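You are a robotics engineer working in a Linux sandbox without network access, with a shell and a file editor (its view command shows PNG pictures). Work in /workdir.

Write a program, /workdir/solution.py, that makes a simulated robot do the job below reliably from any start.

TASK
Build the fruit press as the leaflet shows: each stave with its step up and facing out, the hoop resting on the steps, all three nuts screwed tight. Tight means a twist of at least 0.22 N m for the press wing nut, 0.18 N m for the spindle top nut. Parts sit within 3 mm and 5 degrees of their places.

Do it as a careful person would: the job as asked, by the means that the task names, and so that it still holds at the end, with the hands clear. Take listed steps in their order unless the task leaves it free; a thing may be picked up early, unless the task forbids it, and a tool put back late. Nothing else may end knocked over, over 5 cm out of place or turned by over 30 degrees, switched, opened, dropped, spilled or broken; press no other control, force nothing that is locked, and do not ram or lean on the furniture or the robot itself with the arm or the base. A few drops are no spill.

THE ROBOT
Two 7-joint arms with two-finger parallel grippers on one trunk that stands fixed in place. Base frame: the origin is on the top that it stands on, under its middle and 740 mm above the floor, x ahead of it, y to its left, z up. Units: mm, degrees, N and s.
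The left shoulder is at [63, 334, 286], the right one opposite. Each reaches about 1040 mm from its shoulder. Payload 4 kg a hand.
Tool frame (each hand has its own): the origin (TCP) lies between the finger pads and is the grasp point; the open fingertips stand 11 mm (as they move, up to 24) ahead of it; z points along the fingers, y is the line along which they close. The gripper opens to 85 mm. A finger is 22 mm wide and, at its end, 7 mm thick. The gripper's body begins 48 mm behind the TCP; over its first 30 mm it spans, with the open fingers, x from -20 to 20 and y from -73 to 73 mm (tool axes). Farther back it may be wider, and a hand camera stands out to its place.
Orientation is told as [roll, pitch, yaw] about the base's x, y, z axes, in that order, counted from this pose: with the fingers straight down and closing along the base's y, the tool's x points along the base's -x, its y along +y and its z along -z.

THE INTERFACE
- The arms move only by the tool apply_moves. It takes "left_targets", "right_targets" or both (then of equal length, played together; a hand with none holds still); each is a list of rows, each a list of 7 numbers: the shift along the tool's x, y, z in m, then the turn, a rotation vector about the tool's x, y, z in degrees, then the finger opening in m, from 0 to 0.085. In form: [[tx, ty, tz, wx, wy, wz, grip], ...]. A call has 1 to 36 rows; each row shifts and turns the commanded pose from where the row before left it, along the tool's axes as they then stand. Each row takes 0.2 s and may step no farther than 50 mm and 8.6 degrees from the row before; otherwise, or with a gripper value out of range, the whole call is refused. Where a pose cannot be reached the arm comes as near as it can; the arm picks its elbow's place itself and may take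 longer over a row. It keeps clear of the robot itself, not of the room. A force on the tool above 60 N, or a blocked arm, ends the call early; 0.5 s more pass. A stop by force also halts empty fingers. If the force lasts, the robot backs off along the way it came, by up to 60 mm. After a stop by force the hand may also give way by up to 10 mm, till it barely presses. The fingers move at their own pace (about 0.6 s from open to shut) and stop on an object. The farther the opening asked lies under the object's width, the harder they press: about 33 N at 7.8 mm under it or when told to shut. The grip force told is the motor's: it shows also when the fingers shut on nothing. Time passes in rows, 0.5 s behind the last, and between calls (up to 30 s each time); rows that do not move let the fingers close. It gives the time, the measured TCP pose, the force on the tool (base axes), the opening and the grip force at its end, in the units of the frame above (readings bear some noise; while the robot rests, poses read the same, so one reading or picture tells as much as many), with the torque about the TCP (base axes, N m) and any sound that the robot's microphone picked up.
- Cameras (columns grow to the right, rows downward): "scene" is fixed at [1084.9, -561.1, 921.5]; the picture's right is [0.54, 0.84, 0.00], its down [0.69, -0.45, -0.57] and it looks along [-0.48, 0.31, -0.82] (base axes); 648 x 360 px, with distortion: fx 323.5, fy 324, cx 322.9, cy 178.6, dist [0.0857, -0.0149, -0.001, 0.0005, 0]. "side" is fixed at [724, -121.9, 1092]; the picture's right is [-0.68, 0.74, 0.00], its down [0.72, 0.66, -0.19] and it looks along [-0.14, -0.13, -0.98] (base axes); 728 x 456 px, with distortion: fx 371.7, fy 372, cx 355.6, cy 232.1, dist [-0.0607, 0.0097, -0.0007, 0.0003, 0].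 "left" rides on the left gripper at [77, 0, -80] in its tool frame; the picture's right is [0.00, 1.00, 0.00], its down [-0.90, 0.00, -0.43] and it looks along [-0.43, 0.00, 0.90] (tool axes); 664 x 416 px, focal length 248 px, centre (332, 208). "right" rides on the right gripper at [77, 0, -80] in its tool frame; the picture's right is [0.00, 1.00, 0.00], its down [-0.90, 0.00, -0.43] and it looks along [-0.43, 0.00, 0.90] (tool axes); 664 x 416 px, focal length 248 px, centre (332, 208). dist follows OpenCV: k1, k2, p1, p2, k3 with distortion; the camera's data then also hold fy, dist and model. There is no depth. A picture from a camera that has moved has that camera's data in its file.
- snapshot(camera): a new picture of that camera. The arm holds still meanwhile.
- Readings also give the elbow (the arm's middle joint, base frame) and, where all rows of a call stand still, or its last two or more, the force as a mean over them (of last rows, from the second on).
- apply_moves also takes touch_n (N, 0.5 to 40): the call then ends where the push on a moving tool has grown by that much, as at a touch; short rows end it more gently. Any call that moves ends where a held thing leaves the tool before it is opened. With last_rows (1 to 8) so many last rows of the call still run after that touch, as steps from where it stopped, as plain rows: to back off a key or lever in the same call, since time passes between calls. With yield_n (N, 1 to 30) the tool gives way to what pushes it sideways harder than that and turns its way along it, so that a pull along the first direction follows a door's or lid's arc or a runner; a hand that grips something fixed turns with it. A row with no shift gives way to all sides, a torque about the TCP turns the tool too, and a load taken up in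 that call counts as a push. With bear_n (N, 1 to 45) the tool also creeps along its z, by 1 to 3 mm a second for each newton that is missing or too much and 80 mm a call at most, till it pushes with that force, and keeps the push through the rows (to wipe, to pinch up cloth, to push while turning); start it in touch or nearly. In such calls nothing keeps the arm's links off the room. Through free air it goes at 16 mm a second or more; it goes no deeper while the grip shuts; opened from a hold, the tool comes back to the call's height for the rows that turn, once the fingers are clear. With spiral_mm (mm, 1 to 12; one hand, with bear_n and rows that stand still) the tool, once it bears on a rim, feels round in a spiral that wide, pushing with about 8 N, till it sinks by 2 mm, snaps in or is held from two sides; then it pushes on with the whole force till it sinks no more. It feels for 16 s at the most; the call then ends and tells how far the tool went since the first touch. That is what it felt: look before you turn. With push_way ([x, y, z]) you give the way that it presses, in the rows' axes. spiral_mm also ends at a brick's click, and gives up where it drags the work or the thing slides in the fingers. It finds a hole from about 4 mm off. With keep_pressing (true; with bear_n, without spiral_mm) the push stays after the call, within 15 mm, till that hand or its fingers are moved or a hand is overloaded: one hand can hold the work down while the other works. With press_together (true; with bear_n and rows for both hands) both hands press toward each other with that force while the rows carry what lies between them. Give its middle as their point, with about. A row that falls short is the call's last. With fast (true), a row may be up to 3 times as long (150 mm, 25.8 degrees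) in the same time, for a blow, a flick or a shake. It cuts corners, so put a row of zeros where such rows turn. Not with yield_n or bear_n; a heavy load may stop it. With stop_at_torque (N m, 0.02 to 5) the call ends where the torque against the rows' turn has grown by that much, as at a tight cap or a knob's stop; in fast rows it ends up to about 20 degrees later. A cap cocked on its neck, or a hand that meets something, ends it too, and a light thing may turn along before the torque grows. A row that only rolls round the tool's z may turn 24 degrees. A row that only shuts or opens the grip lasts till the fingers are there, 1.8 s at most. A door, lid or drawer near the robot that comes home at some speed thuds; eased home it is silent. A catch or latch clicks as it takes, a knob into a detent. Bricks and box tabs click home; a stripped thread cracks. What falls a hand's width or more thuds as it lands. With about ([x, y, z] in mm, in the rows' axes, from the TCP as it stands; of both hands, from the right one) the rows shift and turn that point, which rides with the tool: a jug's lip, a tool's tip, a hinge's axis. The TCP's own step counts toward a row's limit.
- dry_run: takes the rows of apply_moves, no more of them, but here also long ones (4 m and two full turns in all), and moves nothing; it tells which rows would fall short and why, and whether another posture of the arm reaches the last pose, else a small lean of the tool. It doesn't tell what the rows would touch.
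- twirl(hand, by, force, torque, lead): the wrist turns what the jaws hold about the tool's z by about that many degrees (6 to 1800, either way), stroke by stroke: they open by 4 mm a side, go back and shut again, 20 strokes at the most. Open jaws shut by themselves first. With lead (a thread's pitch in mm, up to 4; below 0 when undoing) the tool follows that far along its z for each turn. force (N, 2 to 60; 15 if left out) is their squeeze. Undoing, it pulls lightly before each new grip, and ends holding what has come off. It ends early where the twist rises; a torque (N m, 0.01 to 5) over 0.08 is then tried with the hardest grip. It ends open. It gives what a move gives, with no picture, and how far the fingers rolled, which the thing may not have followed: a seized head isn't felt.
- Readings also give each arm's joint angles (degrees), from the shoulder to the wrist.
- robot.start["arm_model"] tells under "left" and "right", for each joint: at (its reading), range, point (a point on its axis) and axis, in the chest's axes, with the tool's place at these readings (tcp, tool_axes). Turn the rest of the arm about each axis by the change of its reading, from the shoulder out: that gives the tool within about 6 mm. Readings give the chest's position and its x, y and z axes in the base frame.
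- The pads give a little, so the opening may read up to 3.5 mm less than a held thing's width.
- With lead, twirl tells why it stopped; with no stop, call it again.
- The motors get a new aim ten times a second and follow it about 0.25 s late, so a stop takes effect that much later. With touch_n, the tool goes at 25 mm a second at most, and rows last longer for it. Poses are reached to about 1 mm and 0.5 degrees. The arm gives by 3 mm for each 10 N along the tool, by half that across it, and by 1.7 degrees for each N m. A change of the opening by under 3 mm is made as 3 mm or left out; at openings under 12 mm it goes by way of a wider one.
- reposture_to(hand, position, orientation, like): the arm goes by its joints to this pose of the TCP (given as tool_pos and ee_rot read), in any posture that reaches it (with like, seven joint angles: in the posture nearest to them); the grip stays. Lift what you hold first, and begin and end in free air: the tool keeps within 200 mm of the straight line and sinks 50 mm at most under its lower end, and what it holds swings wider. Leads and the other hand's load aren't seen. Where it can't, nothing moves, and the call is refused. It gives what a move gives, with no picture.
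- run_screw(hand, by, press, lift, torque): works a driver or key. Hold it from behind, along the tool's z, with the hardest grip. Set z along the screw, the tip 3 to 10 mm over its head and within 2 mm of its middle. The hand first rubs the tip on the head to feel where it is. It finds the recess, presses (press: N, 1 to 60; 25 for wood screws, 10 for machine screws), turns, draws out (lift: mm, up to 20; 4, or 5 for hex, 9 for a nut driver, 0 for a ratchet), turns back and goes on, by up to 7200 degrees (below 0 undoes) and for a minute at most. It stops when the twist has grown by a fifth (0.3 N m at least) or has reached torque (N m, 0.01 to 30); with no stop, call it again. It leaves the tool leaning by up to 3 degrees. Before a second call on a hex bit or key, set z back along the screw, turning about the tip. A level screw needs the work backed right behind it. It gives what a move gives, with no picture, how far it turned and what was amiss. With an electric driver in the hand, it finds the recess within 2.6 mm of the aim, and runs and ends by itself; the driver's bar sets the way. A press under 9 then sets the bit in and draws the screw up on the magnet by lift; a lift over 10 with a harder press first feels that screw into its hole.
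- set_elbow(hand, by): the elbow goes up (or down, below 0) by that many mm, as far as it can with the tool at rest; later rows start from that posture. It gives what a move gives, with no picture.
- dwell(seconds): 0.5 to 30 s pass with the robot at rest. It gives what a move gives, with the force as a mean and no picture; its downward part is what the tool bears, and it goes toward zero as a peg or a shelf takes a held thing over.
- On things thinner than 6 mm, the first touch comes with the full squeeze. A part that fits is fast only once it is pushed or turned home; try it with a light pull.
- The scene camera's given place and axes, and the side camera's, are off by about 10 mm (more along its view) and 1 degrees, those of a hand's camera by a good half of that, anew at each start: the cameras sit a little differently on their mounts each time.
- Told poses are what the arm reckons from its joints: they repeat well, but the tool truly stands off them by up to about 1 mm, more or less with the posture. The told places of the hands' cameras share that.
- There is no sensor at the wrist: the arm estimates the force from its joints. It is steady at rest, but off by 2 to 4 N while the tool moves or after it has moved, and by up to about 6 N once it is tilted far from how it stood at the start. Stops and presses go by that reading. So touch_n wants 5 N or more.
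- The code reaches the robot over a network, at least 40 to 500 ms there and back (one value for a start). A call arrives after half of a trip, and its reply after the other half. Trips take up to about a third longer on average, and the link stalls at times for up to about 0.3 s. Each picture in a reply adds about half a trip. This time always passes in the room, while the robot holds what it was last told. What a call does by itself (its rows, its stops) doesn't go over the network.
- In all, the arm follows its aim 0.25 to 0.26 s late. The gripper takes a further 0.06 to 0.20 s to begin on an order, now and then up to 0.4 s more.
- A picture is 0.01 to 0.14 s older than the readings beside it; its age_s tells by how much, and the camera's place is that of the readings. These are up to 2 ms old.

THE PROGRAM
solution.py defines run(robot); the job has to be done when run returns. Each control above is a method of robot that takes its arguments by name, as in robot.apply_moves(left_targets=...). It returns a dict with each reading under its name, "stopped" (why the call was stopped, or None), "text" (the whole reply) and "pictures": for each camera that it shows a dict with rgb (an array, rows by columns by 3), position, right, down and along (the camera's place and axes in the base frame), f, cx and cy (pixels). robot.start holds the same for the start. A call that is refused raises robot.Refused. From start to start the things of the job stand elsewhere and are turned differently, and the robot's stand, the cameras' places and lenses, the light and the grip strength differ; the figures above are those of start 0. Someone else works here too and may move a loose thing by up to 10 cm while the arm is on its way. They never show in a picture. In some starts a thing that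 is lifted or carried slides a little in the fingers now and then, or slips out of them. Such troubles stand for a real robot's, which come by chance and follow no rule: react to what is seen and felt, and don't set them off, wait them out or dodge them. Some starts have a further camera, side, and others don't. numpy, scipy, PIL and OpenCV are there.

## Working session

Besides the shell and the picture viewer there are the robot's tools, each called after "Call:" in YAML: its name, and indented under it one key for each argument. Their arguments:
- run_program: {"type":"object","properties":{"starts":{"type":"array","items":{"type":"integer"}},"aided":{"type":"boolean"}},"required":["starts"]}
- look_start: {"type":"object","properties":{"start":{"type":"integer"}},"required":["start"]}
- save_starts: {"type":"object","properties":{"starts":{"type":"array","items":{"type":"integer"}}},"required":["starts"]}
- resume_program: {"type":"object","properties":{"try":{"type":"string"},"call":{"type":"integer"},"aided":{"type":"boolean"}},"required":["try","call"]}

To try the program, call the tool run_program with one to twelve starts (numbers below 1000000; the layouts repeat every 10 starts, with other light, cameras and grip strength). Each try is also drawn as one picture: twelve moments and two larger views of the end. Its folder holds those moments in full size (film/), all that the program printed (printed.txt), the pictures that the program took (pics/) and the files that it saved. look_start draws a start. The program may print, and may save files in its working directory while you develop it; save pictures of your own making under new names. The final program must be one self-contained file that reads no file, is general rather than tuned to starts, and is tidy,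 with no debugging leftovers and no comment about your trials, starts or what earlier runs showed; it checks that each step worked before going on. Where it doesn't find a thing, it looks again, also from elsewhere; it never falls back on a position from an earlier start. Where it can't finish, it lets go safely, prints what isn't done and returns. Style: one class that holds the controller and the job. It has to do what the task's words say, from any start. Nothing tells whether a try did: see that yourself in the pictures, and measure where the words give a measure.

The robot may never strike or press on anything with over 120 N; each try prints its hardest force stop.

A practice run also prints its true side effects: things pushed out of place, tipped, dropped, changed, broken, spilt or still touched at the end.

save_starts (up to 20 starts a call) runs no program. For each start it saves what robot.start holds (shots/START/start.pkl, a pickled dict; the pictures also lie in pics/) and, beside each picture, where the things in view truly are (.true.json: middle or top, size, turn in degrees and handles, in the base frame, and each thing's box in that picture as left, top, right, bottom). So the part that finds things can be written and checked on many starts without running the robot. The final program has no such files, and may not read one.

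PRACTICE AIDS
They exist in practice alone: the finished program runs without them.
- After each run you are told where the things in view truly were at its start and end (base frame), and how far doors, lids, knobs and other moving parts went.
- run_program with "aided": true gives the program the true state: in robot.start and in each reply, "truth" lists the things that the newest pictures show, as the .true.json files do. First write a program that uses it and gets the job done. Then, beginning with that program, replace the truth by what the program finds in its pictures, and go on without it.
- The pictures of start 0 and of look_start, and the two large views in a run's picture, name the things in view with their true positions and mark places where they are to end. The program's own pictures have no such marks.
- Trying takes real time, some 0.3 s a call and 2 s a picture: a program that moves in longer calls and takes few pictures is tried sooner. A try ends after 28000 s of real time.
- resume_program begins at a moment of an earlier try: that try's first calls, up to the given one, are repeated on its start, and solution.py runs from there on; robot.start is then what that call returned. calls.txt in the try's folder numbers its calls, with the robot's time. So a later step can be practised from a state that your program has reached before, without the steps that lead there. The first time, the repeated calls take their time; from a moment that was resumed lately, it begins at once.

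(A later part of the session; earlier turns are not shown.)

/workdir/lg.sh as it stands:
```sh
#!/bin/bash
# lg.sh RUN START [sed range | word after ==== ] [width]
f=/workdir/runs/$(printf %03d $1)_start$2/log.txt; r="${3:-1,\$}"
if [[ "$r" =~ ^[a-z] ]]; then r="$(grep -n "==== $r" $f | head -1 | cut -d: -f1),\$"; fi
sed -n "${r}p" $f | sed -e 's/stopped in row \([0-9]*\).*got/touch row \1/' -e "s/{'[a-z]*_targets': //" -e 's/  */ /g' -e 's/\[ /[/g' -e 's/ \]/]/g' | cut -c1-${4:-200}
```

```bash
cd /workdir && cat src/d_grips.py src/b_parts.py
```

```text
# ---------------------------------------------------------------- the things, and how to know, hold and fit them

LIFT, PUSH = 30.0, 48.0


def make_thing(name, s, colour=None, middle=(0, 0, 0), girth=0, rests=(), tumbles=(), lookalikes=(), slack=0):
    """A thing on the table.

    Its colour shows within `girth` of the point `middle`, on a long thing `slack` farther. It mostly lies in one of
    the turns `rests`, and after a fall in any of `tumbles`; `lookalikes` are turns that change its looks but little.
    While it has a carrier, it rides along at the pose `berth` in the carrier's frame.
    """
    return Record(name=name, shape=s, colour=colour, middle=np.array(middle, float), girth=girth, rests=rests,
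                  tumbles=tumbles, lookalikes=[about(middle, R) for R in lookalikes], pose=None, carrier=None,
                  berth=None, slack=slack, radius=np.linalg.norm(corners(s)[:, :2], axis=1).max())


def make_part(thing, grips, twins, stands, seat, first_touch, lift, cradles=(), torque=0, rack=None, berth=None,
              release=0):
    """A thing that goes into the press, at the pose `seat` in the base's frame.

    It is let go `release` above its seat, is brought `lift` above that place and meets the press `first_touch`
    above it; a nut is tightened to `torque`. Its twins are the turns that leave it as it was, its stands the
    ways to set it down on the table, its cradles the places on the rack where it lies without rolling. Leads are
    poses where it may lie, and it is `sure` while its pose needs no closer look; views are the last close looks
    at it, and tries counts the moves planned since it last came up with the hand.
    """
    vars(thing).update(grips=grips, twins=np.array([about(thing.middle, R) for R in twins]), cradles=cradles,
                       stands=[grounded(thing.shape, T) for T in stands], seat=seat, first_touch=first_touch,
                       lift=lift, release=release, torque=torque, tight=not torque, carrier=rack, berth=berth,
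                       leads=[], sure=bool(rack), views=[], tries=0)
    return thing


def pinches(centre, closing, approach, width, tilts, bites, slides=(0,), spare=7.0, steepest=180, cost=0.0):
    """Grips across `closing`, tilted about it, whose fingertips pass the centre by each bite.

    A grip holds the tool's pose in the part's frame. Deep grips amid the pads cost least.
    Those tilted by no more than `steepest` are final: they will do for fitting the part.
    """
    grips = []
    for tilt, bite, slide, side in product(tilts, bites, slides, (1, -1)):
        z = turn(closing, tilt)[:3, :3] @ approach
        x = np.cross(side * closing, z)
        grips.append(Record(pose=frame(np.add(centre, (bite - fingertip(width)) * z + slide * x), z, x), width=width,
                            opening=min(width + 2 * spare, WIDE), rough=False,
                            cost=cost + (max(bites) - bite) / (np.ptp(bites) + 2) * 2 + abs(slide) * 0.15,
                            final=abs(tilt) <= steepest and (steepest > 0 or slide == 0)))
    return grips


def rough_grips(part):
    """Grips from all sides on the part as it lies. Those cost least that meet it deep and at opposite points."""
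    grips, balls = [], outline_balls(part.shape, 2)
    for R in attitudes(10, spun(15, 180)):
        axes = (inverse(part.pose) @ R @ DOWN)[:3, :3]
        points = (balls[:, :3] - part.middle) @ axes
        for slide, bite in product(both_ways(0, 8, 15), (6, 3, 0)) if R[2, 2] > 0.45 else ():
            between = (np.abs(points[:, 0] - slide) < 11.5) & (points[:, 2] < bite)
            if between.sum() > 8:
                reaches = [side * points[between, 1] + balls[between, 3] - 1 for side in (1, -1)]
                a, b = (points[between][reach > reach.max() - 1.5].mean(axis=0) for reach in reaches)
                width = 2 * np.ceil((reaches[0].max() + reaches[1].max()) / 2)
                cost = (4 * np.hypot(*(a - b)[::2]) / max(width, 4) + abs(slide) / 10
                        + max(0, 5 - bite + max(a[2], b[2])) / 2)
                if cost < 3.5 and width < 60:
                    centre = part.middle + axes @ (slide, (reaches[0].max() - reaches[1].max()) / 2, 0)
                    grips += pinches(centre, axes[:, 1], axes[:, 2], width, (0,), (bite,), (0,), 4, -1, cost)
    for grip in grips:
        grip.rough = True
    return grips


def push_grips(part, way):
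    """Grips without width that put the shut fingertips just behind the part, to push it this way."""
    points, middle, fingers, grips = corners(part.shape, part.pose), middle_of(part), hand_balls(0), []
    rear = middle + ((points - middle) @ way).min() * way
    for tool in (R @ DOWN for R in attitudes(24, spun(45)) if R[2, 2] > 0.6):
        lowest = (fingers[:, :3] @ tool[2, :3] - fingers[:, 3]).min()
        for back, height in product((-6, 0, 6, 12, 18), (3, 6.5, 10)):
            x, y, _ = rear - back * way - fingertip(0) * tool[:3, 2]
            pose = inverse(part.pose) @ shift(x, y, points[:, 2].min() + height - lowest) @ tool
            grips.append(Record(pose=pose, width=0, opening=0, cost=back / 10 + height / 2))
    return grips


def combined(first, then):
    return [B @ A for A, B in product(first, then)]


def leans(axis, *angles):
    return [turn(axis, angle) for angle in angles]


def make_fixtures():
    return [make_thing("base", base_shape(), "red", (0, 0, 30), 90, spun(10), lookalikes=leans(Z, 180)),
            make_thing("rack", rack_shape(), "blue", (0, -5, MAT_TOP), 135, spun(8)),
            make_thing("mat", box(270, 280, 0, MAT_TOP, step=6), "blue", (0, 0, MAT_TOP), 135, spun(5, 180)),
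            make_thing("leaflet", leaflet_shape(), "white", (0, 76, 132), 150, spun(6))]


def make_ring():
    thing = make_thing("ring", ring_shape(), "iron", (0, 0, 12), 62, spun(9, 180), attitudes(20, spun(20, 180)),
                       spun(36, 180)[1:])
    grips = [grip for a in range(36, 145, 9) for grip in pinches(
        50.8 * heading(a) + 11 * Z, heading(a), -Z, 24.5, both_ways(0, 10, 18, 26, 34), (8, 6, 4, 2), spare=8)]
    return make_part(thing, grips, spun(180), spun(30, 180), shift(z=PAN_FLOOR), POST_TOP - PAN_FLOOR, 190)


def make_stave(rack, berth):
    lying = combined(combined(spun(90, 180), leans(X, 90)), spun(10, 180))
    thing = make_thing("stave", stave_shape(), "oak", (0, 0, 51), 22, spun(15, 180) + lying,
                       attitudes(15, spun(45, 180)), [turn(axis, 180) for axis in (X, Y, Z)], 28)
    grips = pinches((0, 0, 80), Y, -Z, 12, both_ways(0, 8, 16, 24, 32), (22, 14, 7), both_ways(0, 4), spare=6)
    for closing, width in ((X, 24), (Y, 12)):
        grips += pinches((0, 0, 66), closing, -Z, width, both_ways(45, 60), (5, 2), both_ways(0, 7), 6, -1, 2)
    return make_part(thing, grips, spun(360), spun(30), None, RING_HEIGHT, 110, rack=rack, berth=berth)


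def make_hoop():
    """Only a deep grip keeps the hoop level. The inner finger then ends on the staves, just before the hoop is home."""
    thing = make_thing("hoop", tube(52, 55.8, 0, HOOP_HEIGHT), "red", (0, 0, HOOP_HEIGHT / 2), 60, spun(360),
                       attitudes(15, spun(360)))
    grips = [grip for bites, cost in (((12.5,), 0), ((8, 4), 3)) for grip in pinches(
        (53.5, 0, 22), X, -Z, 4, both_ways(0, 10, 20, 30, 40), bites, steepest=20, cost=cost)]
    return make_part(thing, grips, combined(spun(20), leans(X, 0, 180)), spun(360), shift(z=PAN_FLOOR + STAVE_STEP),
                     STAVE_HEIGHT - STAVE_STEP - 7, 88, release=7)


def make_plunger():
    thing = make_thing("plunger", plunger_shape(), "oak", (0, 0, 15), 39, spun(360) + combined(leans(X, 9), spun(45)),
                       attitudes(12, spun(360)))
    grips = (pinches((0, 0, 82), Y, -Z, 26, both_ways(0, 15, 30, 40, 50, 60), (14, 9), spare=6, steepest=15)
             + pinches((0, 0, 50), Y, -Z, 26, both_ways(45, 60, 75), (12, 7), steepest=-1, cost=2))
    return make_part(thing, grips, spun(20), spun(360), shift(z=PAN_FLOOR), STAVE_STEP + HOOP_HEIGHT, 185)


def make_beam(rack):
    thing = make_thing("beam", beam_shape(), "oak", (0, 0, 8), 40, combined(leans(X, 0, 90, -90), spun(6, 180)),
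                       attitudes(20, spun(15, 180)))
    grips = [grip for closing in (X, Y)
             for grip in pinches((0, 0, 66), closing, -Z, 10, both_ways(0, 10, 20, 30), (4.5,), spare=10)]
    grips += pinches((0, 0, 42), X, -Z, 16.2, both_ways(45, 60, 75), (9, 5), steepest=-1, cost=2)
    return make_part(thing, grips, spun(180), [], shift(z=POST_SHOULDER), 36, 55, [RACK_REST], 0, rack, RACK_REST)


def make_wing_nut(x):
    thing = make_thing("wing nut", wing_nut_shape(), "brass", (0, 0, 10), 16,
                       combined(leans(X, 90), spun(20)) + spun(20, 180), attitudes(20, spun(20, 180)))
    wing_tips = pinches((0, 0, 15.5), X, -Z, 42, range(-170, 181, 10), (9, 6, 4, 2.5), both_ways(0, 4, 7.5), steepest=0)
    between_wings = pinches((0, 0, 8.6), Z, -Y, 17.2, range(-60, 61, 10), (6.5, 4, 2), (0,), 5, -1, 1.5)
    hub_faces = pinches((0, 0, 5.5), Z, -Y, 11, range(-50, 51, 10), (-2, -3.6), both_ways(0, 4, 7), 5, -1, 4.5)
    cradles = [shift(*slot[:2, 3], RAIL_TOP + 6.3) @ lean @ turn(Z, 90) @ shift(z=-5.5)
               for slot in RACK_SLOTS for lean in leans(Y, 90, -90)]
    return make_part(thing, wing_tips + between_wings + hub_faces, spun(180),
                     combined(leans(X, *both_ways(0, 18, 90)), spun(30, 180)), shift(x, 0, POST_SHOULDER + BEAM_HEIGHT),
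                     POST_TOP - POST_SHOULDER - BEAM_HEIGHT, 45, cradles, 0.35)


def make_bar():
    thing = make_thing("bar", bar_shape(), "red", (0, 0, BAR_HEIGHT / 2), 15,
                       combined(combined(leans(X, 0, 90), leans(Y, 0, 14, -14)), spun(10, 180)),
                       combined(combined(leans(X, 0, 45, 90, 135), leans(Y, 0, 12, 24, 36, 48)), spun(10)))
    grips = (pinches((0, 0, 6), Y, -Z, 27.6, both_ways(0, 15, 30), (4, 2))
             + pinches((0, 9, 6), X, -Z, 27.6, (-30, -45, -60), (4, 2, 0), both_ways(0, 4, 7), 6, -1, 2))
    return make_part(thing, grips, combined(spun(180), leans(X, 0, 180)), spun(30, 180),
                     shift(z=POST_SHOULDER + SQUARE_FOOT), SPINDLE_TOP - SQUARE_FOOT, 45)


def make_top_nut():
    lying = combined(leans(X, 90), spun(20))
    thing = make_thing("top nut", top_nut_shape(), "black", (0, 0, 11), 13, spun(360) + lying,
                       attitudes(20, spun(360)), leans(X, 180))
    grips = pinches((0, 0, 11), Y, -Z, 27, range(-165, 181, 15), (6, 3.5, 1), both_ways(0, 3, 7), steepest=0)
    return make_part(thing, grips, spun(30), spun(360) + combined(leans(X, 15, 90), spun(60)),
                     shift(z=POST_SHOULDER + SQUARE_FOOT + BAR_HEIGHT),
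                     SPINDLE_TOP - SQUARE_FOOT - BAR_HEIGHT, 45, torque=0.3)


def heights_of(part):
    """How high the middle of the part may be, lying or standing."""
    return sorted({10, 22, max(22, part.middle[2] + 6)})


def is_round(part):
    return len(part.twins) > 10


def turning_grip(nut):
    return min((grip for grip in nut.grips if grip.final), key=lambda grip: grip.pose[2, 3])


def middle_of(thing, pose=None):
    return place(thing.pose if pose is None else pose, thing.middle)


# ---------------------------------------------------------------- the shapes of the things
#
# Each part's frame has z up as it stands in the finished press, with the origin in its foot.
# The base's x runs from post to post and its spout points along -y.

MAT_TOP, BLOCK_TOP, RAIL_TOP, PAN_FLOOR = 8.0, 18.0, 20.0, 30.0
POST_X, POST_SHOULDER, POST_TOP = 82.0, 170.0, 203.0
RING_HEIGHT, SLOT_RADIUS = 17.0, 50.0
STAVE_HEIGHT, STAVE_STEP = 102.0, 88.0
HOOP_HEIGHT, BAR_HEIGHT = 26.0, 12.0
BEAM_HEIGHT, SQUARE_FOOT, SQUARE_TOP, SPINDLE_TOP = 16.0, 60.5, 71.0, 86.5
THREAD_PITCH = 1.25

# The ring's slots in the order of filling, those away from the spout first. A stave's step looks along its -y.
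SLOTS = [turn(Z, angle + 90) @ shift(y=-SLOT_RADIUS) for angle in (18, 90, 162, 54, 126, 198, 270, 342, 234, 306)]
RACK_SLOTS = [shift(x, y, MAT_TOP) for x in range(-104, 105, 52) for y in (-35, 35)]
RACK_REST = shift(0, 107, 53.6)


def base_shape():
    def oval(a, b):
        points = circle(1, 72)
        return points * (a, b) / (np.abs(points) ** 5).sum(axis=1, keepdims=True) ** 0.2

    outer, inner, top = oval(111.5, 82), oval(106.5, 77), 37.9
    edges = join(prism(outer, 22, top, step=5), rim(inner, top, hole=True, step=5)).edges
    at_spout = (np.abs(edges[:, 0, 0]) < 12) & (edges[:, 0, 1] < 0)
    walls = [[(*p, z) for p in (*outer[[i - 3, i]], *inner[[i - 3, i]]) for z in (0, top)] for i in range(0, 72, 3)]
    floor = [(*p, z) for p in inner[::3] for z in (0, PAN_FLOOR)]
    post = join(rod(7.9, 7.9, PAN_FLOOR, 167, ends=(1,)), rod(3.9, 3.9, 167, 199, ends=()),
                rod(3.9, 2, 199, POST_TOP, ends=()))
    return join(shape(edges[~at_spout], solids=[*walls, floor]), box(20, 22, 24, top - 2, y=-92.5),
                moved(post, shift(POST_X)), moved(post, shift(-POST_X)))


def ring_shape():
    slot = rim(rectangle(24, 12), RING_HEIGHT, hole=True)
    ear = join(box(37.3, 26, 0, 10, x=76.65), rim(circle(8.9, 20, POST_X), 10, hole=True))
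    return join(tube(40, 63, 0, RING_HEIGHT), ear, moved(ear, turn(Z, 180)), *[moved(slot, T) for T in SLOTS])


def stave_shape():
    plank, tongue = rectangle(24, 12), rectangle(24, 6, y=3)
    s = join(polytope(tier(rectangle(21, 9), 0), tier(plank, 2.5), tier(plank, STAVE_STEP), step=2),
             polytope(tier(tongue, STAVE_STEP), tier(tongue, 98), tier(rectangle(19.6, 1.6, y=3), STAVE_HEIGHT), step=2))
    seam = np.isclose(s.edges[:, 0, 2], STAVE_STEP) & (s.edges[:, 0, 1] > 0.1)
    return shape(s.edges[~seam], solids=s.solids)


def plunger_shape():
    return join(rod(39.4, 39.4, 0, 15.6), rod(12.3, 12.3, 15.6, 89, ends=()), rod(12.35, 12.35, 89, 92))


def beam_shape():
    holes = [rim(circle(4.5, 16, x), BEAM_HEIGHT, hole=True) for x in (POST_X, -POST_X)]
    spindle = join(rod(8.1, 8.1, -42.5, 0, ends=(-1,)), rod(13.2, 13.2, BEAM_HEIGHT, 24.2),
                   rod(8.1, 8.1, 24.2, 55.3, ends=()), rod(9.5, 9.5, 55.3, SQUARE_FOOT, step=2),
                   box(10, 10, SQUARE_FOOT, SQUARE_TOP, step=2), rod(3.1, 3.1, SQUARE_TOP, 82.5, ends=()),
                   rod(3.1, 1.5, 82.5, SPINDLE_TOP, ends=()))
    return join(box(195.5, 28, 0, BEAM_HEIGHT), *holes, spindle)


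def bar_shape():
    arm = join(rod(3, 3, 14, 36, ends=()), rod(3.4, 6, 36, 39, ends=(-1,)), rod(6, 6, 39, 62, ends=()),
               rod(6, 3.35, 62, 65, ends=(1,)))
    holes = [rim(rectangle(10.6, 10.6), z, face, hole=True, step=2) for z, face in ((BAR_HEIGHT, 1), (0, -1))]
    return join(box(26.8, 26.8, 0.6, BAR_HEIGHT - 0.6, step=2), *holes,
                *[moved(arm, shift(z=BAR_HEIGHT / 2) @ turn(Y, a)) for a in (90, -90)])


def bore(radius, height):
    return join(*[rim(circle(radius, 16), z, face, hole=True) for z, face in ((height, 1), (0, -1))])


def wing_nut_shape():
    outline = [(7.2, 3.3), (12.5, 4), (20.9, 15.3), (19.2, 20.8), (13.6, 21.7), (7.2, 11)]
    wing = moved(prism(outline, -1.85, 1.85, step=1.5), turn(X, 90))
    return join(rod(8.8, 8.8, 0, 11, step=1.5), bore(3.8, 11), wing, moved(wing, turn(Z, 180)))


def top_nut_shape():
    return join(rod(13.6, 13.6, 5.7, 15.4, step=1.5), rod(13.6, 12.7, 15.4, 16.3, ends=(1,), step=1.5),
                rod(9, 9, 0, 5.7, ends=(-1,), step=1.5), bore(4.2, 16.3))


def rack_shape():
    """The rack's frame lies on the table amid its ten slots."""
    rails = [box(248, 22, MAT_TOP, RAIL_TOP, y=y, step=6) for y in (35, -35)]
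    pegs = [moved(rod(3.2, 3.2, MAT_TOP, 17, ends=(1,)), shift(x, -110)) for x in (110, -110)]
    rests = [box(12, 41, MAT_TOP, 58, x=x, y=107, step=6) for x in (58, -58)]
    return join(box(270, 280, 0, MAT_TOP, y=-5, step=6), *rails, *pegs, *rests, box(24, 24, MAT_TOP, BLOCK_TOP, y=-110))


def leaflet_shape():
    """A board that leans back toward +y on a wedge."""
    board = moved(box(442, 3, 0, 306, y=1.5, step=8), turn(X, -30))
    return join(board, shape(solids=[np.vstack([board.solids[0], board.solids[0] * (1, 1, 0)])]))


def stand_shape(arms):
    """The robot's camera mast and the pedestals of its arms."""
    pedestals = [moved(rod(58, 58, 0, arm.points[1, 2] + 50), shift(*arm.points[0, :2])) for arm in arms]
    return bulk(join(rod(46, 46, 0, 52), rod(32, 32, 52, 210), rod(22, 22, 210, 1100), *pedestals))
```

```bash
cd /workdir && cat src/d_arm.py harness.py
```

```text
# ---------------------------------------------------------------- arms and hands

HANDS = ("right", "left")
OTHER = dict(zip(HANDS, HANDS[::-1]))
DOWN = np.diag([-1.0, 1.0, -1.0, 1.0])
CAMERA = frame([77, 0, -80], [-0.43, 0, 0.90], Y)
WIDE = 85.0
ARM_LENGTH, NEAREST, FARTHEST = 1040.0, 258.0, 722.0

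# Farther than this from the base, the rack and the mat, unseen things may stand this high.
WORK_RADIUS, UNSEEN_HEIGHT = 500.0, 290.0


def make_arm(start, hand):
    """The arm's joint points, joint axes and tool pose with all joints at zero."""
    model = start["arm_model"][hand]
    chest = frame(start["chest position"], start["chest axes"][2], start["chest axes"][0])
    arm = Record(points=place(chest, model["point"]), axes=unit(model["axis"]) @ chest[:3, :3].T,
                 tool=chest @ frame(model["tcp"], model["tool_axes"][2], model["tool_axes"][0]))
    tools, points, axes = arm_chain(arm, -np.array([model["at"]]))
    return Record(points=points[0], axes=axes[0], tool=tools[0], limits=np.array(model["range"]),
                  wrist=place(inverse(tools[0]), points[0, 5]))


def arm_chain(arm, postures):
    """Tool poses, joint points and joint axes for rows of joint angles."""
    angles = np.radians(postures)[..., None, None]
    cross = np.cross(np.eye(3), arm.axes[:, None])
    links = np.tile(np.eye(4), (len(postures), 7, 1, 1))
    links[..., :3, :3] += np.sin(angles) * cross + (1 - np.cos(angles)) * (cross @ cross)
    links[..., :3, 3] = arm.points - np.einsum("njab,jb->nja", links[..., :3, :3], arm.points)
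    for j in range(1, 7):
        links[:, j] = links[:, j - 1] @ links[:, j]
    points, axes = (np.einsum("njab,jb->nja", links[..., :3, :3], v) for v in (arm.points, arm.axes))
    return links[:, 6] @ arm.tool, points + links[..., :3, 3], axes


def follow(arm, postures, goals, rounds=2):
    """Postures that reach the goals with the least joint motion, as the robot chooses them."""
    for _ in range(rounds):
        tools, points, axes = arm_chain(arm, postures)
        left = goals[:, :3, :3] @ tools[:, :3, :3].transpose(0, 2, 1)
        error = np.c_[(goals - tools)[:, :3, 3] / 1000, (left - left.transpose(0, 2, 1))[:, [2, 0, 1], [1, 2, 0]] / 2]
        slopes = np.dstack([np.cross(axes, tools[:, None, :3, 3] - points) / 1000, axes])
        normal = slopes.transpose(0, 2, 1) @ slopes + 1e-5 * np.eye(6)
        postures = postures + np.degrees(slopes @ np.linalg.solve(normal, error[..., None]))[..., 0]
    return postures


def track(arm, posture, way):
    postures = []
    for goal in way:
        posture = follow(arm, posture[None], goal[None])[0]
        postures.append(posture)
    return np.array(postures)


def stretch(arm, tools):
    """From the shoulder to the wrist, for each tool pose."""
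    return tools[:, :3, :3] @ arm.wrist + tools[:, :3, 3] - arm.points[1]


def elbow_up(arm, tools):
    """The postures that reach these tool poses with the elbow at its highest."""
    def zyz(R):
        return np.degrees(np.c_[np.arctan2(R[:, 1, 2], R[:, 0, 2]), np.arccos(np.clip(R[:, 2, 2], -1, 1)),
                                np.arctan2(R[:, 2, 1], -R[:, 2, 0])])

    upper, fore = distance(arm.points[3], arm.points[1]), distance(arm.points[5], arm.points[3])
    out = stretch(arm, tools)
    span = np.clip(np.linalg.norm(out, axis=1), upper - fore + 1, upper + fore - 1)
    lift = np.degrees(np.arccos((upper ** 2 + span ** 2 - fore ** 2) / (2 * upper * span)))
    bend = np.degrees(np.arccos((span ** 2 - upper ** 2 - fore ** 2) / (2 * upper * fore)))
    lean = np.degrees(np.arctan2(np.hypot(out[:, 0], out[:, 1]), out[:, 2])) - lift
    slew = np.degrees(np.arctan2(out[:, 1], out[:, 0]))
    forearm = Rotation.from_euler("ZY", np.c_[slew, lean + bend], degrees=True).as_matrix()
    wrist = zyz(forearm.transpose(0, 2, 1) @ tools[:, :3, :3] @ arm.tool[:3, :3].T)
    senses = np.sign(arm.axes.sum(axis=1))
    return follow(arm, np.c_[slew, lean, 0 * slew, bend, wrist] * senses, tools)


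def leeway(arm, postures):
    """Degrees that each posture keeps from the joints' ends, from reaching backward and from singular postures."""
    ends = np.minimum(postures - arm.limits[:, 0], arm.limits[:, 1] - postures) * (1, 1, 1, 2, 1, 1.5, 1)
    slew, lean, swivel, elbow, _, wrist, _ = postures.T
    return np.min([ends.min(axis=1), 120 - np.abs(slew), 105 - np.abs(swivel), elbow - 10, wrist - 12,
                   np.hypot(lean, np.abs(swivel) - 90) - 15], axis=0)


def within_reach(arm, tools, nearest, farthest):
    """The poses, slid level toward or away from the shoulder till the arm reaches them."""
    out = stretch(arm, tools)
    flat = np.hypot(out[:, 0], out[:, 1])
    least, most = (np.sqrt(np.maximum(r ** 2 - out[:, 2] ** 2, 170 ** 2)) for r in (nearest, farthest))
    tools = tools.copy()
    tools[:, :2, 3] += out[:, :2] * (np.clip(flat, least, most) / flat - 1)[:, None]
    return tools


def arm_balls(arm, postures):
    """Balls along the upper arm and the forearm, for each posture."""
    points = arm_chain(arm, postures)[1]
    shares = np.linspace(0.2, 1, 9)[:, None]
    centres = np.hstack([points[:, [a]] + shares * (points[:, [b]] - points[:, [a]]) for a, b in ((1, 3), (3, 5))])
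    return np.dstack([centres, np.full(centres.shape[:2], 52.0)])


def fingertip(gap):
    """How far the fingertips stand ahead of the TCP; they swing forward as they shut."""
    return np.sqrt(57.5 ** 2 - (gap / 2 - 5.7) ** 2) - 33


def hand_balls(gap):
    """Balls that fill the gripper, its camera and the wrist, in the tool's frame."""
    def fill(radius, xs, a, b, count):
        return [(x, y, z, radius) for x in xs for y, z in np.linspace(a, b, count)]

    y, tip = gap / 2, fingertip(gap)
    finger = np.array(
        fill(0.5, (-10.5, 0, 10.5), (y + 0.5, tip - 0.5), (y + 6, tip - 0.5), 2)
        + fill(3.25, (-7.75, 0, 7.75), (y + 3.25, tip - 3.25), (y + 3.25, tip - 35), 7)
        + fill(3.5, (-7.5, 0, 7.5), (y + 7, tip - 9), (y + 10, tip - 35), 5)
        + fill(7, (-7, 7), (y + 12, tip - 40), (y + 25, tip - 51), 3)
        + fill(7, (-5, 5), (y + 25, tip - 51), (55 + gap / 12, -63 - gap / 3.5), 5)
        + fill(6.5, (-13, 0, 13), (y + 7.6, tip - 44.5), (13, -77), 6)
        + fill(10, (-10, 10), (8, -68), (45, -72), 4)
        + fill(22, (-9, 9), (0, -100), (20, -100), 2))
    body = (fill(43, (0,), (0, -128), (0, -310), 7) + fill(43, (45,), (0, -148), (0, -165), 2)
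            + fill(26, (50, 83), (0, -104), (0, -104), 1) + fill(20, (-37,), (0, -98), (0, -118), 2))
    return np.vstack([finger, finger * (1, -1, 1, 1), body])


def outline_balls(s, spacing=7.0):
    """Small balls over a shape's corners, edges and rods."""
    rods = [np.linspace(cone[[0, 1, 2, 6]], cone[[3, 4, 5, 7]], 8)[1:-1] for cone in s.cones if cone[6] < 14]
    points = np.vstack([corners(s), s.edges[:, 0]])
    points = points[np.unique(np.round(points / spacing), axis=0, return_index=True)[1]]
    return np.vstack([np.c_[points, np.full(len(points), 1.0)], *rods])


def mask_fingers(view, gap):
    """Mark the pixels of a hand camera's view that its own gripper covers."""
    balls = hand_balls(gap)
    centres = place(view.told @ inverse(CAMERA), balls[:, :3])
    depths = place(inverse(view.pose), centres)[:, 2]
    for pixel, depth, ball in zip(project(view, centres), depths, balls):
        if ball[3] < 15 and depth > 15:
            cv2.circle(view.free, np.int32(np.round(pixel)), int(view.focal[0] * (ball[3] + 1.8) / depth + 1), 0, -1)


def pad_shape():
    """The edges of the wide open finger pads that the hand's own camera sees, in the tool's frame."""
    inner, near, far, tip, root = 43.05, 10.7, -11.3, 12.1, -25.5
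    side = [(near, inner + y, z) for y, z in ((1.5, tip - 3.1), (6.75, tip - 3.1), (6.75, root), (1.5, root))]
    lines = [*zip(side, side[1:] + side[:1]), ((8, inner, tip), (-8.5, inner, tip)),
             ((far, inner, tip - 6), (far, inner, root + 1)), ((far, inner, root), (far, inner + 4, root))]
    edges = np.concatenate([line(a, b, X, X, 1.0)[1:-1] for a, b in lines])
    return shape(np.concatenate([edges, edges * (1, -1, 1)]), solids=box(1, 1, root - 2, root - 1).solids)


def find_mount(view):
    """How a hand camera sits off its told place, judged by where it sees the open fingers."""
    view, pads = altered(view, pose=CAMERA, free=np.ones_like(view.free)), pad_shape()
    depths = [shift(*depth * CAMERA[:3, 2]) for depth in range(-39, 40, 3)]
    shifts = grid(20, 1.5) @ CAMERA[:3, :3].T
    depth, across = divmod(sweep(pads, depths, shifts, [view], 2).argmax(), len(shifts))
    pose = shift(*shifts[across]) @ depths[depth]
    for reaches in ((5, 3, 2, 1.5), (1.5, 1.2)):
        pose = fit(pads, pose, [view], (3, 3, 3, 1, 1, 1), reaches).pose
    return inverse(CAMERA) @ inverse(pose) @ CAMERA


def middle_pose(poses):
    return shift(*np.median([T[:3, 3] for T in poses], axis=0)) @ turn(np.median([*map(rotation_vector, poses)], axis=0))


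def trim_mount(mount, views, scene):
    """The mount, turned about the finger pads till the views agree with the scene's shape."""
    pads, errors, weights = shift(z=-7), [], []
    for view in views:
        axes = view.told @ inverse(CAMERA) @ pads
        result = fit(scene, np.eye(4), [view], (0, 0, 0, 0.3, 0.3, 0.3), (3, 2, 1.5), axes=axes)
        errors.append(rotation_vector(inverse(axes) @ result.pose @ axes))
        weights.append(result.share * result.count + 1e-6)
    error = about(pads[:3, 3], turn(np.average(errors, axis=0, weights=weights)))
    return inverse(CAMERA) @ inverse(error) @ CAMERA @ mount


def overview_poses(arm, slew):
    """Tool poses from which the hand's camera sees the table from high above, the inmost two first."""
    side, poses = -np.sign(arm.points[1, 1]), []
    for azimuth, radius, roll, slant in ((55, 480, -70, 0), (55, 470, 80, 0), (25, 560, 0, 20), (-5, 430, 80, 0),
                                         (20, 400, 0, -15), (-5, 450, -70, 0)):
        out = heading(side * (azimuth + slew))
        eye = arm.points[1] * (1, 1, 0) + radius * out + 490 * Z
        poses.append(frame(eye, np.tan(np.radians(slant)) * out - Z, heading(bearing(out) + side * roll - 90)))
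    return within_reach(arm, np.array(poses) @ inverse(CAMERA), 300, 700)


def rest_pose(arm):
    azimuth = 35 * np.sign(arm.points[1, 1])
    return shift(*arm.points[1, :2], 400) @ turn(Z, azimuth) @ shift(400) @ turn(Z, 180) @ DOWN


def rest_posture(arm):
    return elbow_up(arm, rest_pose(arm)[None])


def stroke(tool):
    """From this tool pose half a turn to the right, and back to the middle of it."""
    return [tool @ turn(Z, angle) for angle in (90, 180, 90)]


# ---------------------------------------------------------------- dev harness
import json, pickle, time, os, sys, builtins, warnings, traceback, resource
warnings.simplefilter("ignore")
np.set_printoptions(precision=1, suppress=True, linewidth=200)
LIMIT=7500; T0=time.time(); LOG=open('log.txt','w')
def print(*a,**k):
    k.pop('flush',None); builtins.print(*a,file=LOG,flush=True,**k)
    if os.getcwd().startswith('/tmp/fake') or str(a[0]).startswith(('Setback','Giving','Not in','The ','Leaving','Looking','CRASH')): builtins.print(*a,**k)
def show(T): return 'None' if T is None else f'{np.round(T[:3,3],1).tolist()} rpy {np.round(Rotation.from_matrix(T[:3,:3]).as_euler("xyz",degrees=True),1).tolist()}'
def delta(A,B): return f'{np.round((B-A)[:3,3],1).tolist()} {np.round(rotation_vector(B@inverse(A)),1).tolist()}'
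fit0,match0,search0=fit,match,search
def fit(s,T,views,spread,*a,**k):
    r=fit0(s,T,views,spread,*a,**k); f=sys._getframe(1); who=f.f_code.co_name
    if who in("refit","align","check_hold","recognise","approach"):
        t=f.f_locals.get('thing') or f.f_locals.get('part')
        print(f'      {who} {t.name} {r.share:.2f} n{r.count} by {delta(T,r.pose)}')
        if who=='refit' and t.name=='stave' and sys._getframe(2).f_code.co_name=="approach":
            print(f'        facing margin {r.share-fit0(s,r.pose@turn(Z,180),views,spread,*a,**k).share:.2f}')
    return r
def search(s,poses,*a,**k):
    r=search0(s,poses,*a,**k); f=sys._getframe(1)
    if f.f_code.co_name=='check_hold':
        b=f.f_locals['kept']; T=f.f_locals['tool']
        if r.share>b.share+.04: print(f'      slid? {r.share:.2f} in tool {delta(inverse(T)@f.f_locals["part"].pose,inverse(T)@r.pose)}')
    return r
def match(thing,s,point,turns,views,others):
    t=time.time(); r=match0(thing,s,point,turns,views,others)
    print(f'      match {thing.name} near {np.round(point).astype(int).tolist()} {len(turns)}t {r.share:.2f} n{r.count} {show(r.pose)} {time.time()-t:.1f}s'); return r
class Dev(FruitPress):
    n = 0; nv = 0
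    def call(self, control, **k):
        self.n += 1
        if time.time()-T0>LIMIT: raise TimeoutError
        try: r = super().call(control, **k)
        except RuntimeError as e: self.n -= 1; print('REFUSED',control,e); raise
        if control != 'snapshot':
            extra = [l for l in r['text'].split('\n') if l and not l.startswith(('left_', 'right_', 'clock', 'chest')) and 'joints allow' not in l and not l.startswith(('hardest','stops so'))]
            o = {a: (len(b) if 'targets' in a else b) for a, b in k.items() if a not in ('like','hand','position','orientation')}
            R = self.reading; f=sys._getframe(1); who=[]
            while f and len(who)<2:
                if f.f_code.co_name not in("play","slide","call","run_route",'<genexpr>','swing_above_goal'): who.append(f.f_code.co_name)
                f=f.f_back
            print(f"#{self.n} t{r.get('clock')} {self.hand[0]} {who[1]}.{who[0]}", *o.values(), 'at', R('tool_pos'), R('ee_rot'), 'F', R('wrist_force'), 'Tz', R('ft_torque')[2], 'gap', R('finger_gap'), R('finger_force'), 'J', R('joint angles').round().astype(int), *(['\n      >>', extra] if extra else []))
        else:
            c = k['camera']; P = r['pictures'][c]; name = f'v{self.nv:03d}'; self.nv += 1
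            cv2.imwrite(name + '.png', P['rgb'][:, :, ::-1])
            d = {k: (v.tolist() if hasattr(v, 'tolist') else v) for k, v in P.items() if k != 'rgb'}
            d['state'] = {k: v for k, v in self.readings.items() if k.startswith(('left_', 'right_'))}
            d['truth'] = r.get('truth'); d['hand'] = c; d['mount'] = self.mounts[c].tolist(); d['table']=np.asarray(self.tables.get(c,np.zeros(3))).tolist()
            d['things'] = [(t.name, t.pose.tolist()) for t in self.things if t.pose is not None]
            json.dump(d, open(name + '.json', 'w'))
            print(f'#{self.n} snap {name}')
        return r
    def plan(self,part):
        t=time.time(); m=super().plan(part); g=m.grip
        print(f'PLAN {part.name} {m.hand} final {getattr(m,"final","PUSH")} score {m.score:.1f} w{g.width}{"R"*getattr(g,"rough",0)} grip {show(g.pose@DOWN)} tilt {angle_between((m.source@g.pose)[:3,2],-Z):.0f}->{angle_between((m.target@g.pose)[:3,2],-Z):.0f} to {show(m.target)} {time.time()-t:.1f}s'); return m
    def examine(self,part,lead,again=True):
        r=super().examine(part,lead,again); print('EXAMINED',part.name,r,show(part.pose)); return r
    def find_parts(self,views,*a):
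        super().find_parts(views,*a); print('WORLD',*[f'\n   {t.name} {show(t.pose)}' for t in self.things[1:] if t.name!='stave'])
    def lower(self,berth):
        n=self.n; r=super().lower(berth); print('LOWERED',self.held.name,r,'calls',self.n-n,delta(self.base.pose@berth,self.held.pose)); return r
    def press(self,goal,height):
        r=super().press(goal,height); T=self.tool()
        print(f'   PRESSED {self.held.name} to {r:.1f} off aim',np.round(T[:3,:3].T@(T-self.aim)[:3,3],1),'grip',show(inverse(self.held.grip.pose)@inverse(self.held.in_hand))); return r
    def land(self,berth):
        n=self.n; r=super().land(berth); print('LANDED',self.held.name,r,'calls',self.n-n,delta(self.base.pose@berth,self.held.pose)); return r
    def misplaced(self,part):
        r=super().misplaced(part)
        if r[0]<10: print('   off seat',part.name,np.array(r))
        return r
    def install(self,part):
        self.save(part); return super().install(part)
    def advance(self,part):
        self.save(part,False); super().advance(part)
    KEYS=('pose','berth','seat','leads','sure','tight')
    def save(self,part,loud=True):
        I=lambda t:None if t is None else [i for i,x in enumerate(self.things) if x is t][0]
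        pickle.dump(dict(things=[({k:vars(t)[k] for k in self.KEYS if k in vars(t)},I(t.carrier)) for t in self.things],part=I(part),**{k:vars(self)[k] for k in ('aims','openings','hand','mounts','tables','n')}),open(f'at{self.n}.pkl','wb'))
        if loud: print(f'==== {part.name}: call {self.n}, t{self.readings["clock"]}, real {time.time()-T0:.0f} s, cpu {time.process_time():.0f} s, {resource.getrusage(resource.RUSAGE_SELF).ru_maxrss>>10} MB')
    def restore(self,run,n):
        d=pickle.load(open(f'/workdir/runs/{run}/at{n}.pkl','rb'))
        for t,(v,c) in zip(self.things,d.pop('things')): vars(t).update(v); t.carrier=None if c is None else self.things[c]
        part=self.things[d.pop('part')]; vars(self).update(d); return part
def run(robot):
    d=Dev(robot)
    try: job(d)
    except Exception: print('CRASH',traceback.format_exc())
    print('==== end',d.readings['clock'],f'real {time.time()-T0:.0f} cpu {time.process_time():.0f}')
def job(d): d.build()
```

```bash
cd /workdir && ./lg.sh 24 79 ring 190 | sed -n 1,95p
```

```text
==== ring: call 85, t234.8, real 485 s, cpu 80 s, 229 MB
#86 t266.7 r peek.travel 17 at [509. 283. 172.] [4.1 26.5 -118.4] F [-0.7 1.1 -0.1] Tz -0.12 gap 85.3 0.0 J [41 54 -31 58 36 48 -13]
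#87 snap v030
#88 t269.7 r peek.travel 10 at [555.6 252.7 161.] [-28.7 -2.7 170.3] F [0.7 0.3 -0.6] Tz -0.19 gap 85.3 0.1 J [31 60 -32 50 10 52 -58]
#89 snap v031
 recognise ring 0.67 n1261 by [-0.4, -1.3, 1.9] [-0.8, 0.1, -0.2]
 match ring near [552, 333, 17] 20t 0.67 n1261 [551.9, 331.6, 7.1] rpy [-0.5, 0.7, 44.9] 1.0s
 match ring near [552, 332, 19] 16t 0.67 n1261 [551.9, 331.6, 7.1] rpy [-0.5, 0.7, 44.9] 0.7s
EXAMINED ring True [552.0, 331.8, 8.0] rpy [-0.0, 0.0, 44.9]
PLAN ring left final True score -2.8 w24.5 grip [-33.4, 38.4, 30.8] rpy [0.0, -10.0, -135.0] tilt 10->10 to [365.9, 129.9, 30.0] rpy [0.0, 0.0, -135.5] 8.5s
#90 t283.6 r change_to.travel 22 at [386.4 -562.8 400.8] [0. -0.2 145.] F [-1.1 1.2 1.4] Tz -0.16 gap 85.3 0.0 J [-51 13 -20 75 4 93 -4]
#91 t286.2 r change_to.swing_to at [388.1 -564.6 399.9] [0. -0.2 145.] F [0.5 1.8 -1.] Tz -0.16 gap 85.3 0.1 J [-36 12 0 75 0 92 1]
#92 t287.6 l travel.set_fingers 1 at [388.1 565. 399.9] [0. 0.1 -145.2] F [-0.7 -0.9 0.4] Tz -0.06 gap 40.7 0.1 J [-34 12 2 76 0 92 1]
#93 t292.1 l approach.travel 16 at [602.9 329.2 94.4] [0.2 -10.1 90.5] F [-1.1 -1.5 -0.1] Tz 0.04 gap 40.7 0.0 J [-7 47 -23 81 31 60 63]
#94 snap v032
 approach ring 0.63 n1802 by [0.1, 0.1, -0.7] [-0.3, -0.1, 0.0]
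 refit ring 0.61 n619 by [0.2, -0.0, -0.3] [-0.1, -0.4, -0.0]
#95 t296.0 l fetch.grasp 4 10 at [602.6 327.6 38.5] [-0.7 -9.7 89.6] F [-1. -1.9 2.2] Tz 0.06 gap 40.7 0.0 J [-6 51 -21 85 34 52 60]
#96 t297.0 l squeeze.set_fingers 1 at [602.6 327.6 38.5] [-0.7 -9.7 89.5] F [-1.4 -1.5 2.] Tz 0.03 gap 22.9 30.1 J [-6 51 -21 85 34 52 60]
#97 t298.0 l advance.fetch 2 at [602.2 327.8 67.8] [-0.8 -9.6 89.6] F [-1.3 -1.2 -2.1] Tz -0.03 gap 22.9 29.6 J [-7 48 -22 84 33 55 62]
#98 snap v033
 check_hold ring 0.12 n506 by [-0.4, -0.3, -0.6] [-0.1, -0.2, -0.2]
 slid? 0.26 in tool [2.1, -0.3, 2.7] [0.8, 0.0, -0.7]
 slid? 0.52 in tool [2.4, 0.2, 0.3] [-0.8, -0.5, -3.2]
 slid? 0.57 in tool [2.4, 0.3, 0.5] [-1.1, -0.4, -3.6]
#99 t301.9 l fit_in.travel 13 at [418.3 123.2 253.2] [-0.1 -9.6 86.1] F [-1.1 -2.3 -1.] Tz -0.02 gap 22.9 29.3 J [13 24 -34 91 21 76 42]
#100 snap v034
 check_hold ring 0.49 n517 by [-0.1, -0.1, -0.1] [-0.1, 0.0, -0.1]
 refit base 0.44 n368 by [1.1, 1.0, 0.0] [0.0, 0.0, 0.3]
 align ring 0.44 n164 by [0.7, -0.4, 0.0] [0.0, 0.0, 0.0]
#101 t303.6 l advance.fit_in 2 at [418.7 125.6 243.1] [-0.5 -9.6 86.1] F [-2. -3. -0.3] Tz -0.05 gap 22.9 36.6 J [12 25 -34 93 22 74 42]
#102 snap v035
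 check_hold ring 0.44 n518 by [-0.2, -0.0, -0.2] [0.0, 0.0, 0.2]
 refit base 0.46 n353 by [-0.7, 0.2, 0.0] [0.0, 0.0, -0.1]
 align ring 0.47 n155 by [0.4, -0.2, 0.0] [0.0, 0.0, 0.1]
#103 t308.5 l press.press 36 7 at [419. 125.6 184.5] [0. -9.2 85.8] F [-2.5 -0.7 -0.2] Tz -0.1 gap 22.5 35.9 J [13 29 -32 99 24 65 39] 
 >> ["touch row 18"]
#104 t310.3 l press.press 4 11 at [419.1 125.1 183.2] [-0.1 -9.4 85.6] F [-2.1 -0.3 0.4] Tz -0.3 gap 22.5 35.3 J [14 29 -32 99 25 65 39] 
 >> ["touch row 4"]
 PRESSED ring to 121.6 off aim [-0. -0.8 -0.] grip [1.4, -0.0, -1.5] rpy [1.2, 0.5, 3.6]
#105 t311.1 l lower.lower 1 at [418.9 125.4 184.6] [-0.3 -9.2 86.] F [0. -1.2 -12.2] Tz -0.15 gap 22.1 35.1 J [14 29 -32 99 25 64 39]
#106 snap v036
 check_hold ring 0.11 n496 by [-0.1, -0.2, -0.3] [0.0, -0.1, 0.2]
 slid? 0.43 in tool [0.8, 0.1, -4.2] [-0.9, 9.0, -0.2]
 slid? 0.31 in tool [-0.8, -0.1, -5.6] [-1.6, 5.9, 0.1]
 refit base 0.43 n365 by [-0.7, 0.4, 0.0] [0.0, 0.0, 0.0]
 align ring 0.41 n154 by [-0.2, -0.0, 0.0] [0.0, 0.0, -0.0]
#107 t313.9 l press.press 32 7 at [417. 122.8 188.] [-1.6 -18.7 85.1] F [-1.7 3.4 -2.2] Tz -0.69 gap 21.2 30.9 J [22 31 -29 96 30 72 32] 
 >> ["touch row 8"]
#108 t315.3 l press.press 4 11 at [417.1 122.5 187.6] [-1.3 -19. 85.1] F [-3. 4.8 7.6] Tz -0.73 gap 21.2 31.6 J [23 32 -29 95 31 73 32]
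 PRESSED ring to 129.4 off aim [-2.7 -0.4 -7.2] grip [5.2, 0.5, 1.6] rpy [2.1, -8.5, 3.6]
#109 t316.1 l lower.lower 1 at [417.2 122.7 188.1] [-1.6 -18.7 85.4] F [-1.3 2.8 -4.4] Tz -0.46 gap 21.2 31.5 J [22 31 -29 95 30 72 32]
#110 snap v037
 check_hold ring 0.12 n470 by [0.2, 0.2, -0.7] [-0.0, -0.1, -0.2]
 slid? 0.31 in tool [3.4, -0.4, 1.5] [1.1, 11.6, 0.3]
 slid? 0.22 in tool [-2.9, -1.2, 3.7] [5.1, 4.4, 5.1]
 refit base 0.42 n349 by [-0.3, 0.2, 0.0] [0.0, 0.0, 1.0]
 align ring 0.43 n174 by [-0.1, 0.0, 0.0] [0.0, 0.0, -0.0]
#111 t317.8 l press.press 32 7 at [416.6 122.1 190.2] [-1.1 -24.6 85.4] F [-1.9 -0.2 -0.9] Tz -0.22 gap 20.4 30.0 J [27 34 -27 92 33 78 30] 
 >> ["touch row 3"]
#112 t319.2 l press.press 4 11 at [417.3 119.5 186.8] [0. -29.9 85.9] F [0.9 -0.1 5.7] Tz -0.37 gap 21.2 23.5 J [31 38 -26 88 34 84 28]
 PRESSED ring to 128.1 off aim [-2.8 -1.6 -5.5] grip [7.6, 0.5, 0.5] rpy [1.1, -20.2, 2.9]
#113 t320.0 l lower.lower 1 at [417.1 120. 188.] [-0.3 -29.9 86.] F [2.4 -2.5 -5.2] Tz -0.37 gap 20.8 23.0 J [31 38 -26 88 34 84 27]
#114 snap v038
 check_hold ring 0.13 n476 by [-0.0, -0.1, -0.3] [-0.0, 0.1, 0.0]
 slid? 0.33 in tool [3.1, -0.2, 0.5] [0.6, 9.8, 0.6]
 slid? 0.24 in tool [-2.9, -0.1, 6.0] [2.7, 5.4, 4.1]
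 refit base 0.39 n392 by [-0.8, -0.8, 0.0] [0.0, 0.0, 0.9]
 align ring 0.42 n196 by [-0.1, 0.0, 0.0] [0.0, 0.0, -0.1]
#115 t322.0 l press.press 32 7 at [417.3 118.9 189.5] [-0.7 -39.7 88.7] F [1.5 -1.6 -3.4] Tz -0.41 gap 21.6 24.6 J [37 43 -22 82 36 94 24] 
 >> ["touch row 4"]
#116 t323.4 l press.press 4 11 at [417.5 118.2 187.3] [-0.8 -40.3 89.4] F [4. -1.9 5.] Tz -0.47 gap 21.6 25.5 J [37 44 -22 82 36 94 23]
 PRESSED ring to 127.6 off aim [-4.2 -0.8 -4.5] grip [9.4, 0.6, -0.3] rpy [0.9, -29.9, 2.1]
#117 t324.2 l lower.lower 1 at [417.4 118.7 188.8] [-1. -40.3 89.5] F [3.7 -1.2 -4.7] Tz -0.6 gap 21.6 26.0 J [37 44 -22 82 36 94 23]
#118 snap v039
 check_hold ring 0.11 n472 by [-0.0, -0.3, -0.0] [0.0, 0.1, 0.1]
 slid? 0.38 in tool [9.6, -0.1, -1.2] [-0.2, 16.0, -0.4]
 slid? 0.29 in tool [-3.6, -0.3, -0.3] [1.0, 4.6, 1.7]
 refit base 0.38 n358 by [0.1, 0.4, 0.0] [0.0, 0.0, 0.4]
 align ring 0.44 n191 by [-0.3, 0.2, 0.0] [0.0, 0.0, -0.1]
#119 t326.7 l press.press 32 7 at [416.3 117.3 189.5] [-0.7 -55.8 89.7] F [1.1 -3. -1.8] Tz -0.6 gap 21.2 23.4 J [44 53 -17 74 40 107 22] 
 >> ["touch row 7"]
#120 t328.1 l press.press 4 11 at [416.9 116.5 186.5] [-0.2 -55.9 89.5] F [3.7 -4.9 6.8] Tz -0.5 gap 21.2 24.2 J [44 54 -17 73 39 107 23]
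#121 t329.6 l press.press 6 11 at [416.6 115. 177.3] [-0.1 -56.1 89.4] F [-1.4 -0.7 2.9] Tz -0.16 gap 22.1 35.8 J [45 55 -17 73 39 106 22] 
 >> ["touch row 1"]
 PRESSED ring to 114.8 off aim [2.2 -0.1 -3.3] grip [10.5, 0.7, -3.7] rpy [0.9, -46.0, 2.2]
#122 t330.4 l lower.lower 1 at [416.8 115.8 180.5] [0.4 -55.8 88.9] F [-0.7 -0.2 -9.9] Tz -0.33 gap 21.6 34.5 J [44 54 -17 73 39 107 23]
#123 snap v040
 check_hold ring 0.10 n94 by [0.0, 0.1, 0.5] [-0.0, -0.0, -0.1]
 slid? 0.19 in tool [8.5, 0.6, -4.0] [-0.4, 12.4, 0.8]
 slid? 0.81 in tool [-8.0, 2.3, -0.3] [1.2, 4.2, 10.3]
 refit base 0.37 n287 by [-0.6, 1.1, 0.0] [0.0, 0.0, 1.8]
 align ring 0.40 n145 by [-0.0, 0.0, 0.0] [0.0, 0.0, 0.0]
#124 t332.6 l press.press 31 7 at [412.5 118.9 187.5] [-16.6 -59. 111.3] F [-8.6 -1.5 -1.1] Tz -0.3 gap 12.4 3.8 J [47 56 -12 70 37 111 13] 
 >> ["touch row 6"]
```

```bash
cd /workdir && for r in 022 023 024; do for d in runs/${r}_start*; do echo -n "$d: "; grep -E "PRESSED ring|PLAN ring" $d/log.txt | sed -e 's/.*PRESSED ring to \([-0-9.]*\).*/\1/' -e 's/PLAN ring \([a-z]*\) final \([A-Za-z]*\).*grip \(\[[^]]*\]\) rpy \(\[[^]]*\]\).*/(\1 \2 \3 \4)/' | tr '\n' ' ' | cut -c1-260; echo; done; done
```

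```text
runs/022_start50: (right True [19.0, 47.2, 30.8] [-0.0, 10.0, -18.0]) 0.5 

runs/022_start51: (right True [-17.5, 48.1, 30.1] [0.0, -18.0, -153.0]) 17.4 4.2 0.4 

runs/022_start52: (right True [-17.5, 48.1, 30.1] [0.0, -18.0, -153.0]) -0.4 

runs/022_start53: (right True [19.0, 47.2, 30.8] [-0.0, 10.0, -18.0]) -0.2 

runs/022_start54: (right True [-17.5, 48.1, 30.1] [0.0, -18.0, -153.0]) 0.0 

runs/022_start55: (right True [19.0, 47.2, 30.8] [-0.0, 10.0, -18.0]) -0.3 

runs/022_start56: (left True [33.4, 38.4, 30.8] [0.0, -10.0, -45.0]) -0.9 

runs/022_start57: (right True [-29.1, 42.8, 30.9] [0.0, -26.0, -135.0]) -0.4 

runs/022_start58: (right True [-27.2, 44.7, 29.3] [0.0, -34.0, -135.0]) (right True [12.0, 50.9, 29.3] [0.0, 34.0, 153.0]) 1.7 

runs/022_start59: (left True [39.0, 32.7, 30.8] [-0.0, -10.0, -54.0]) -0.4 

runs/023_start60: (right True [19.0, 47.2, 30.8] [-0.0, 10.0, -18.0]) -0.1 

runs/023_start61: (right True [-17.5, 48.1, 30.1] [0.0, -18.0, -153.0]) 1.2 

runs/023_start62: (right True [-17.5, 48.1, 30.1] [0.0, -18.0, -153.0]) 66.7 10.4 1.0 

runs/023_start63: (right True [19.0, 47.2, 30.8] [-0.0, 10.0, -18.0]) 98.4 72.0 42.1 10.1 0.2 

runs/023_start64: (right True [-17.5, 48.1, 30.1] [0.0, -18.0, -153.0]) 1.6 

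runs/023_start65: (right True [19.0, 47.2, 30.8] [-0.0, 10.0, -18.0]) 0.3 

runs/023_start66: (left True [27.0, 43.2, 30.8] [0.0, -10.0, -36.0]) -0.7 

runs/023_start67: (right True [-29.1, 42.8, 30.9] [0.0, -26.0, -135.0]) 138.0 137.8 137.1 136.8 138.2 136.0 137.9 115.9 120.3 121.5 121.1 122.4 122.0 120.4 121.4 121.6 122.6 122.6 116.9 112.3 3.4 

runs/023_start68: (right True [-27.2, 44.7, 29.3] [0.0, -34.0, -135.0]) 139.8 139.7 139.9 139.6 139.5 139.6 139.5 139.4 139.2 139.7 139.5 137.0 136.6 136.5 136.4 136.5 136.4 136.1 136.3 136.4 137.8 136.6 136.3 136.9 137.5 136.7 136.6 136.4 137.0 136.8 136.6 136.9 137.0 137.1 13

runs/023_start69: (left True [-33.4, 38.4, 30.8] [0.0, -10.0, -135.0]) -0.5 

runs/024_start70: (right True [19.0, 47.2, 30.8] [-0.0, 10.0, -18.0]) 0.1 

runs/024_start71: (right True [-17.5, 48.1, 30.1] [0.0, -18.0, -153.0]) 1.6 

runs/024_start72: (right True [-17.5, 48.1, 30.1] [0.0, -18.0, -153.0]) 0.0 

runs/024_start73: (right True [19.0, 47.2, 30.8] [-0.0, 10.0, -18.0]) 0.2 

runs/024_start74: (right True [-17.5, 48.1, 30.1] [0.0, -18.0, -153.0]) 63.6 0.7 

runs/024_start75: (right True [19.0, 47.2, 30.8] [-0.0, 10.0, -18.0]) -0.5 

runs/024_start76: (left True [-33.4, 38.4, 30.8] [0.0, -10.0, -135.0]) -1.1 

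runs/024_start77: (right True [-29.1, 42.8, 30.9] [0.0, -26.0, -135.0]) -0.5 

runs/024_start78: (right True [-27.2, 44.7, 29.3] [0.0, -34.0, -135.0]) (right True [-27.2, 44.7, 29.3] [-0.0, 34.0, 45.0]) (right True [-22.7, 46.3, 29.1] [0.0, -26.0, -144.0]) -0.5 

runs/024_start79: (left True [-33.4, 38.4, 30.8] [0.0, -10.0, -135.0]) 121.6 129.4 128.1 127.6 114.8 120.5 
```

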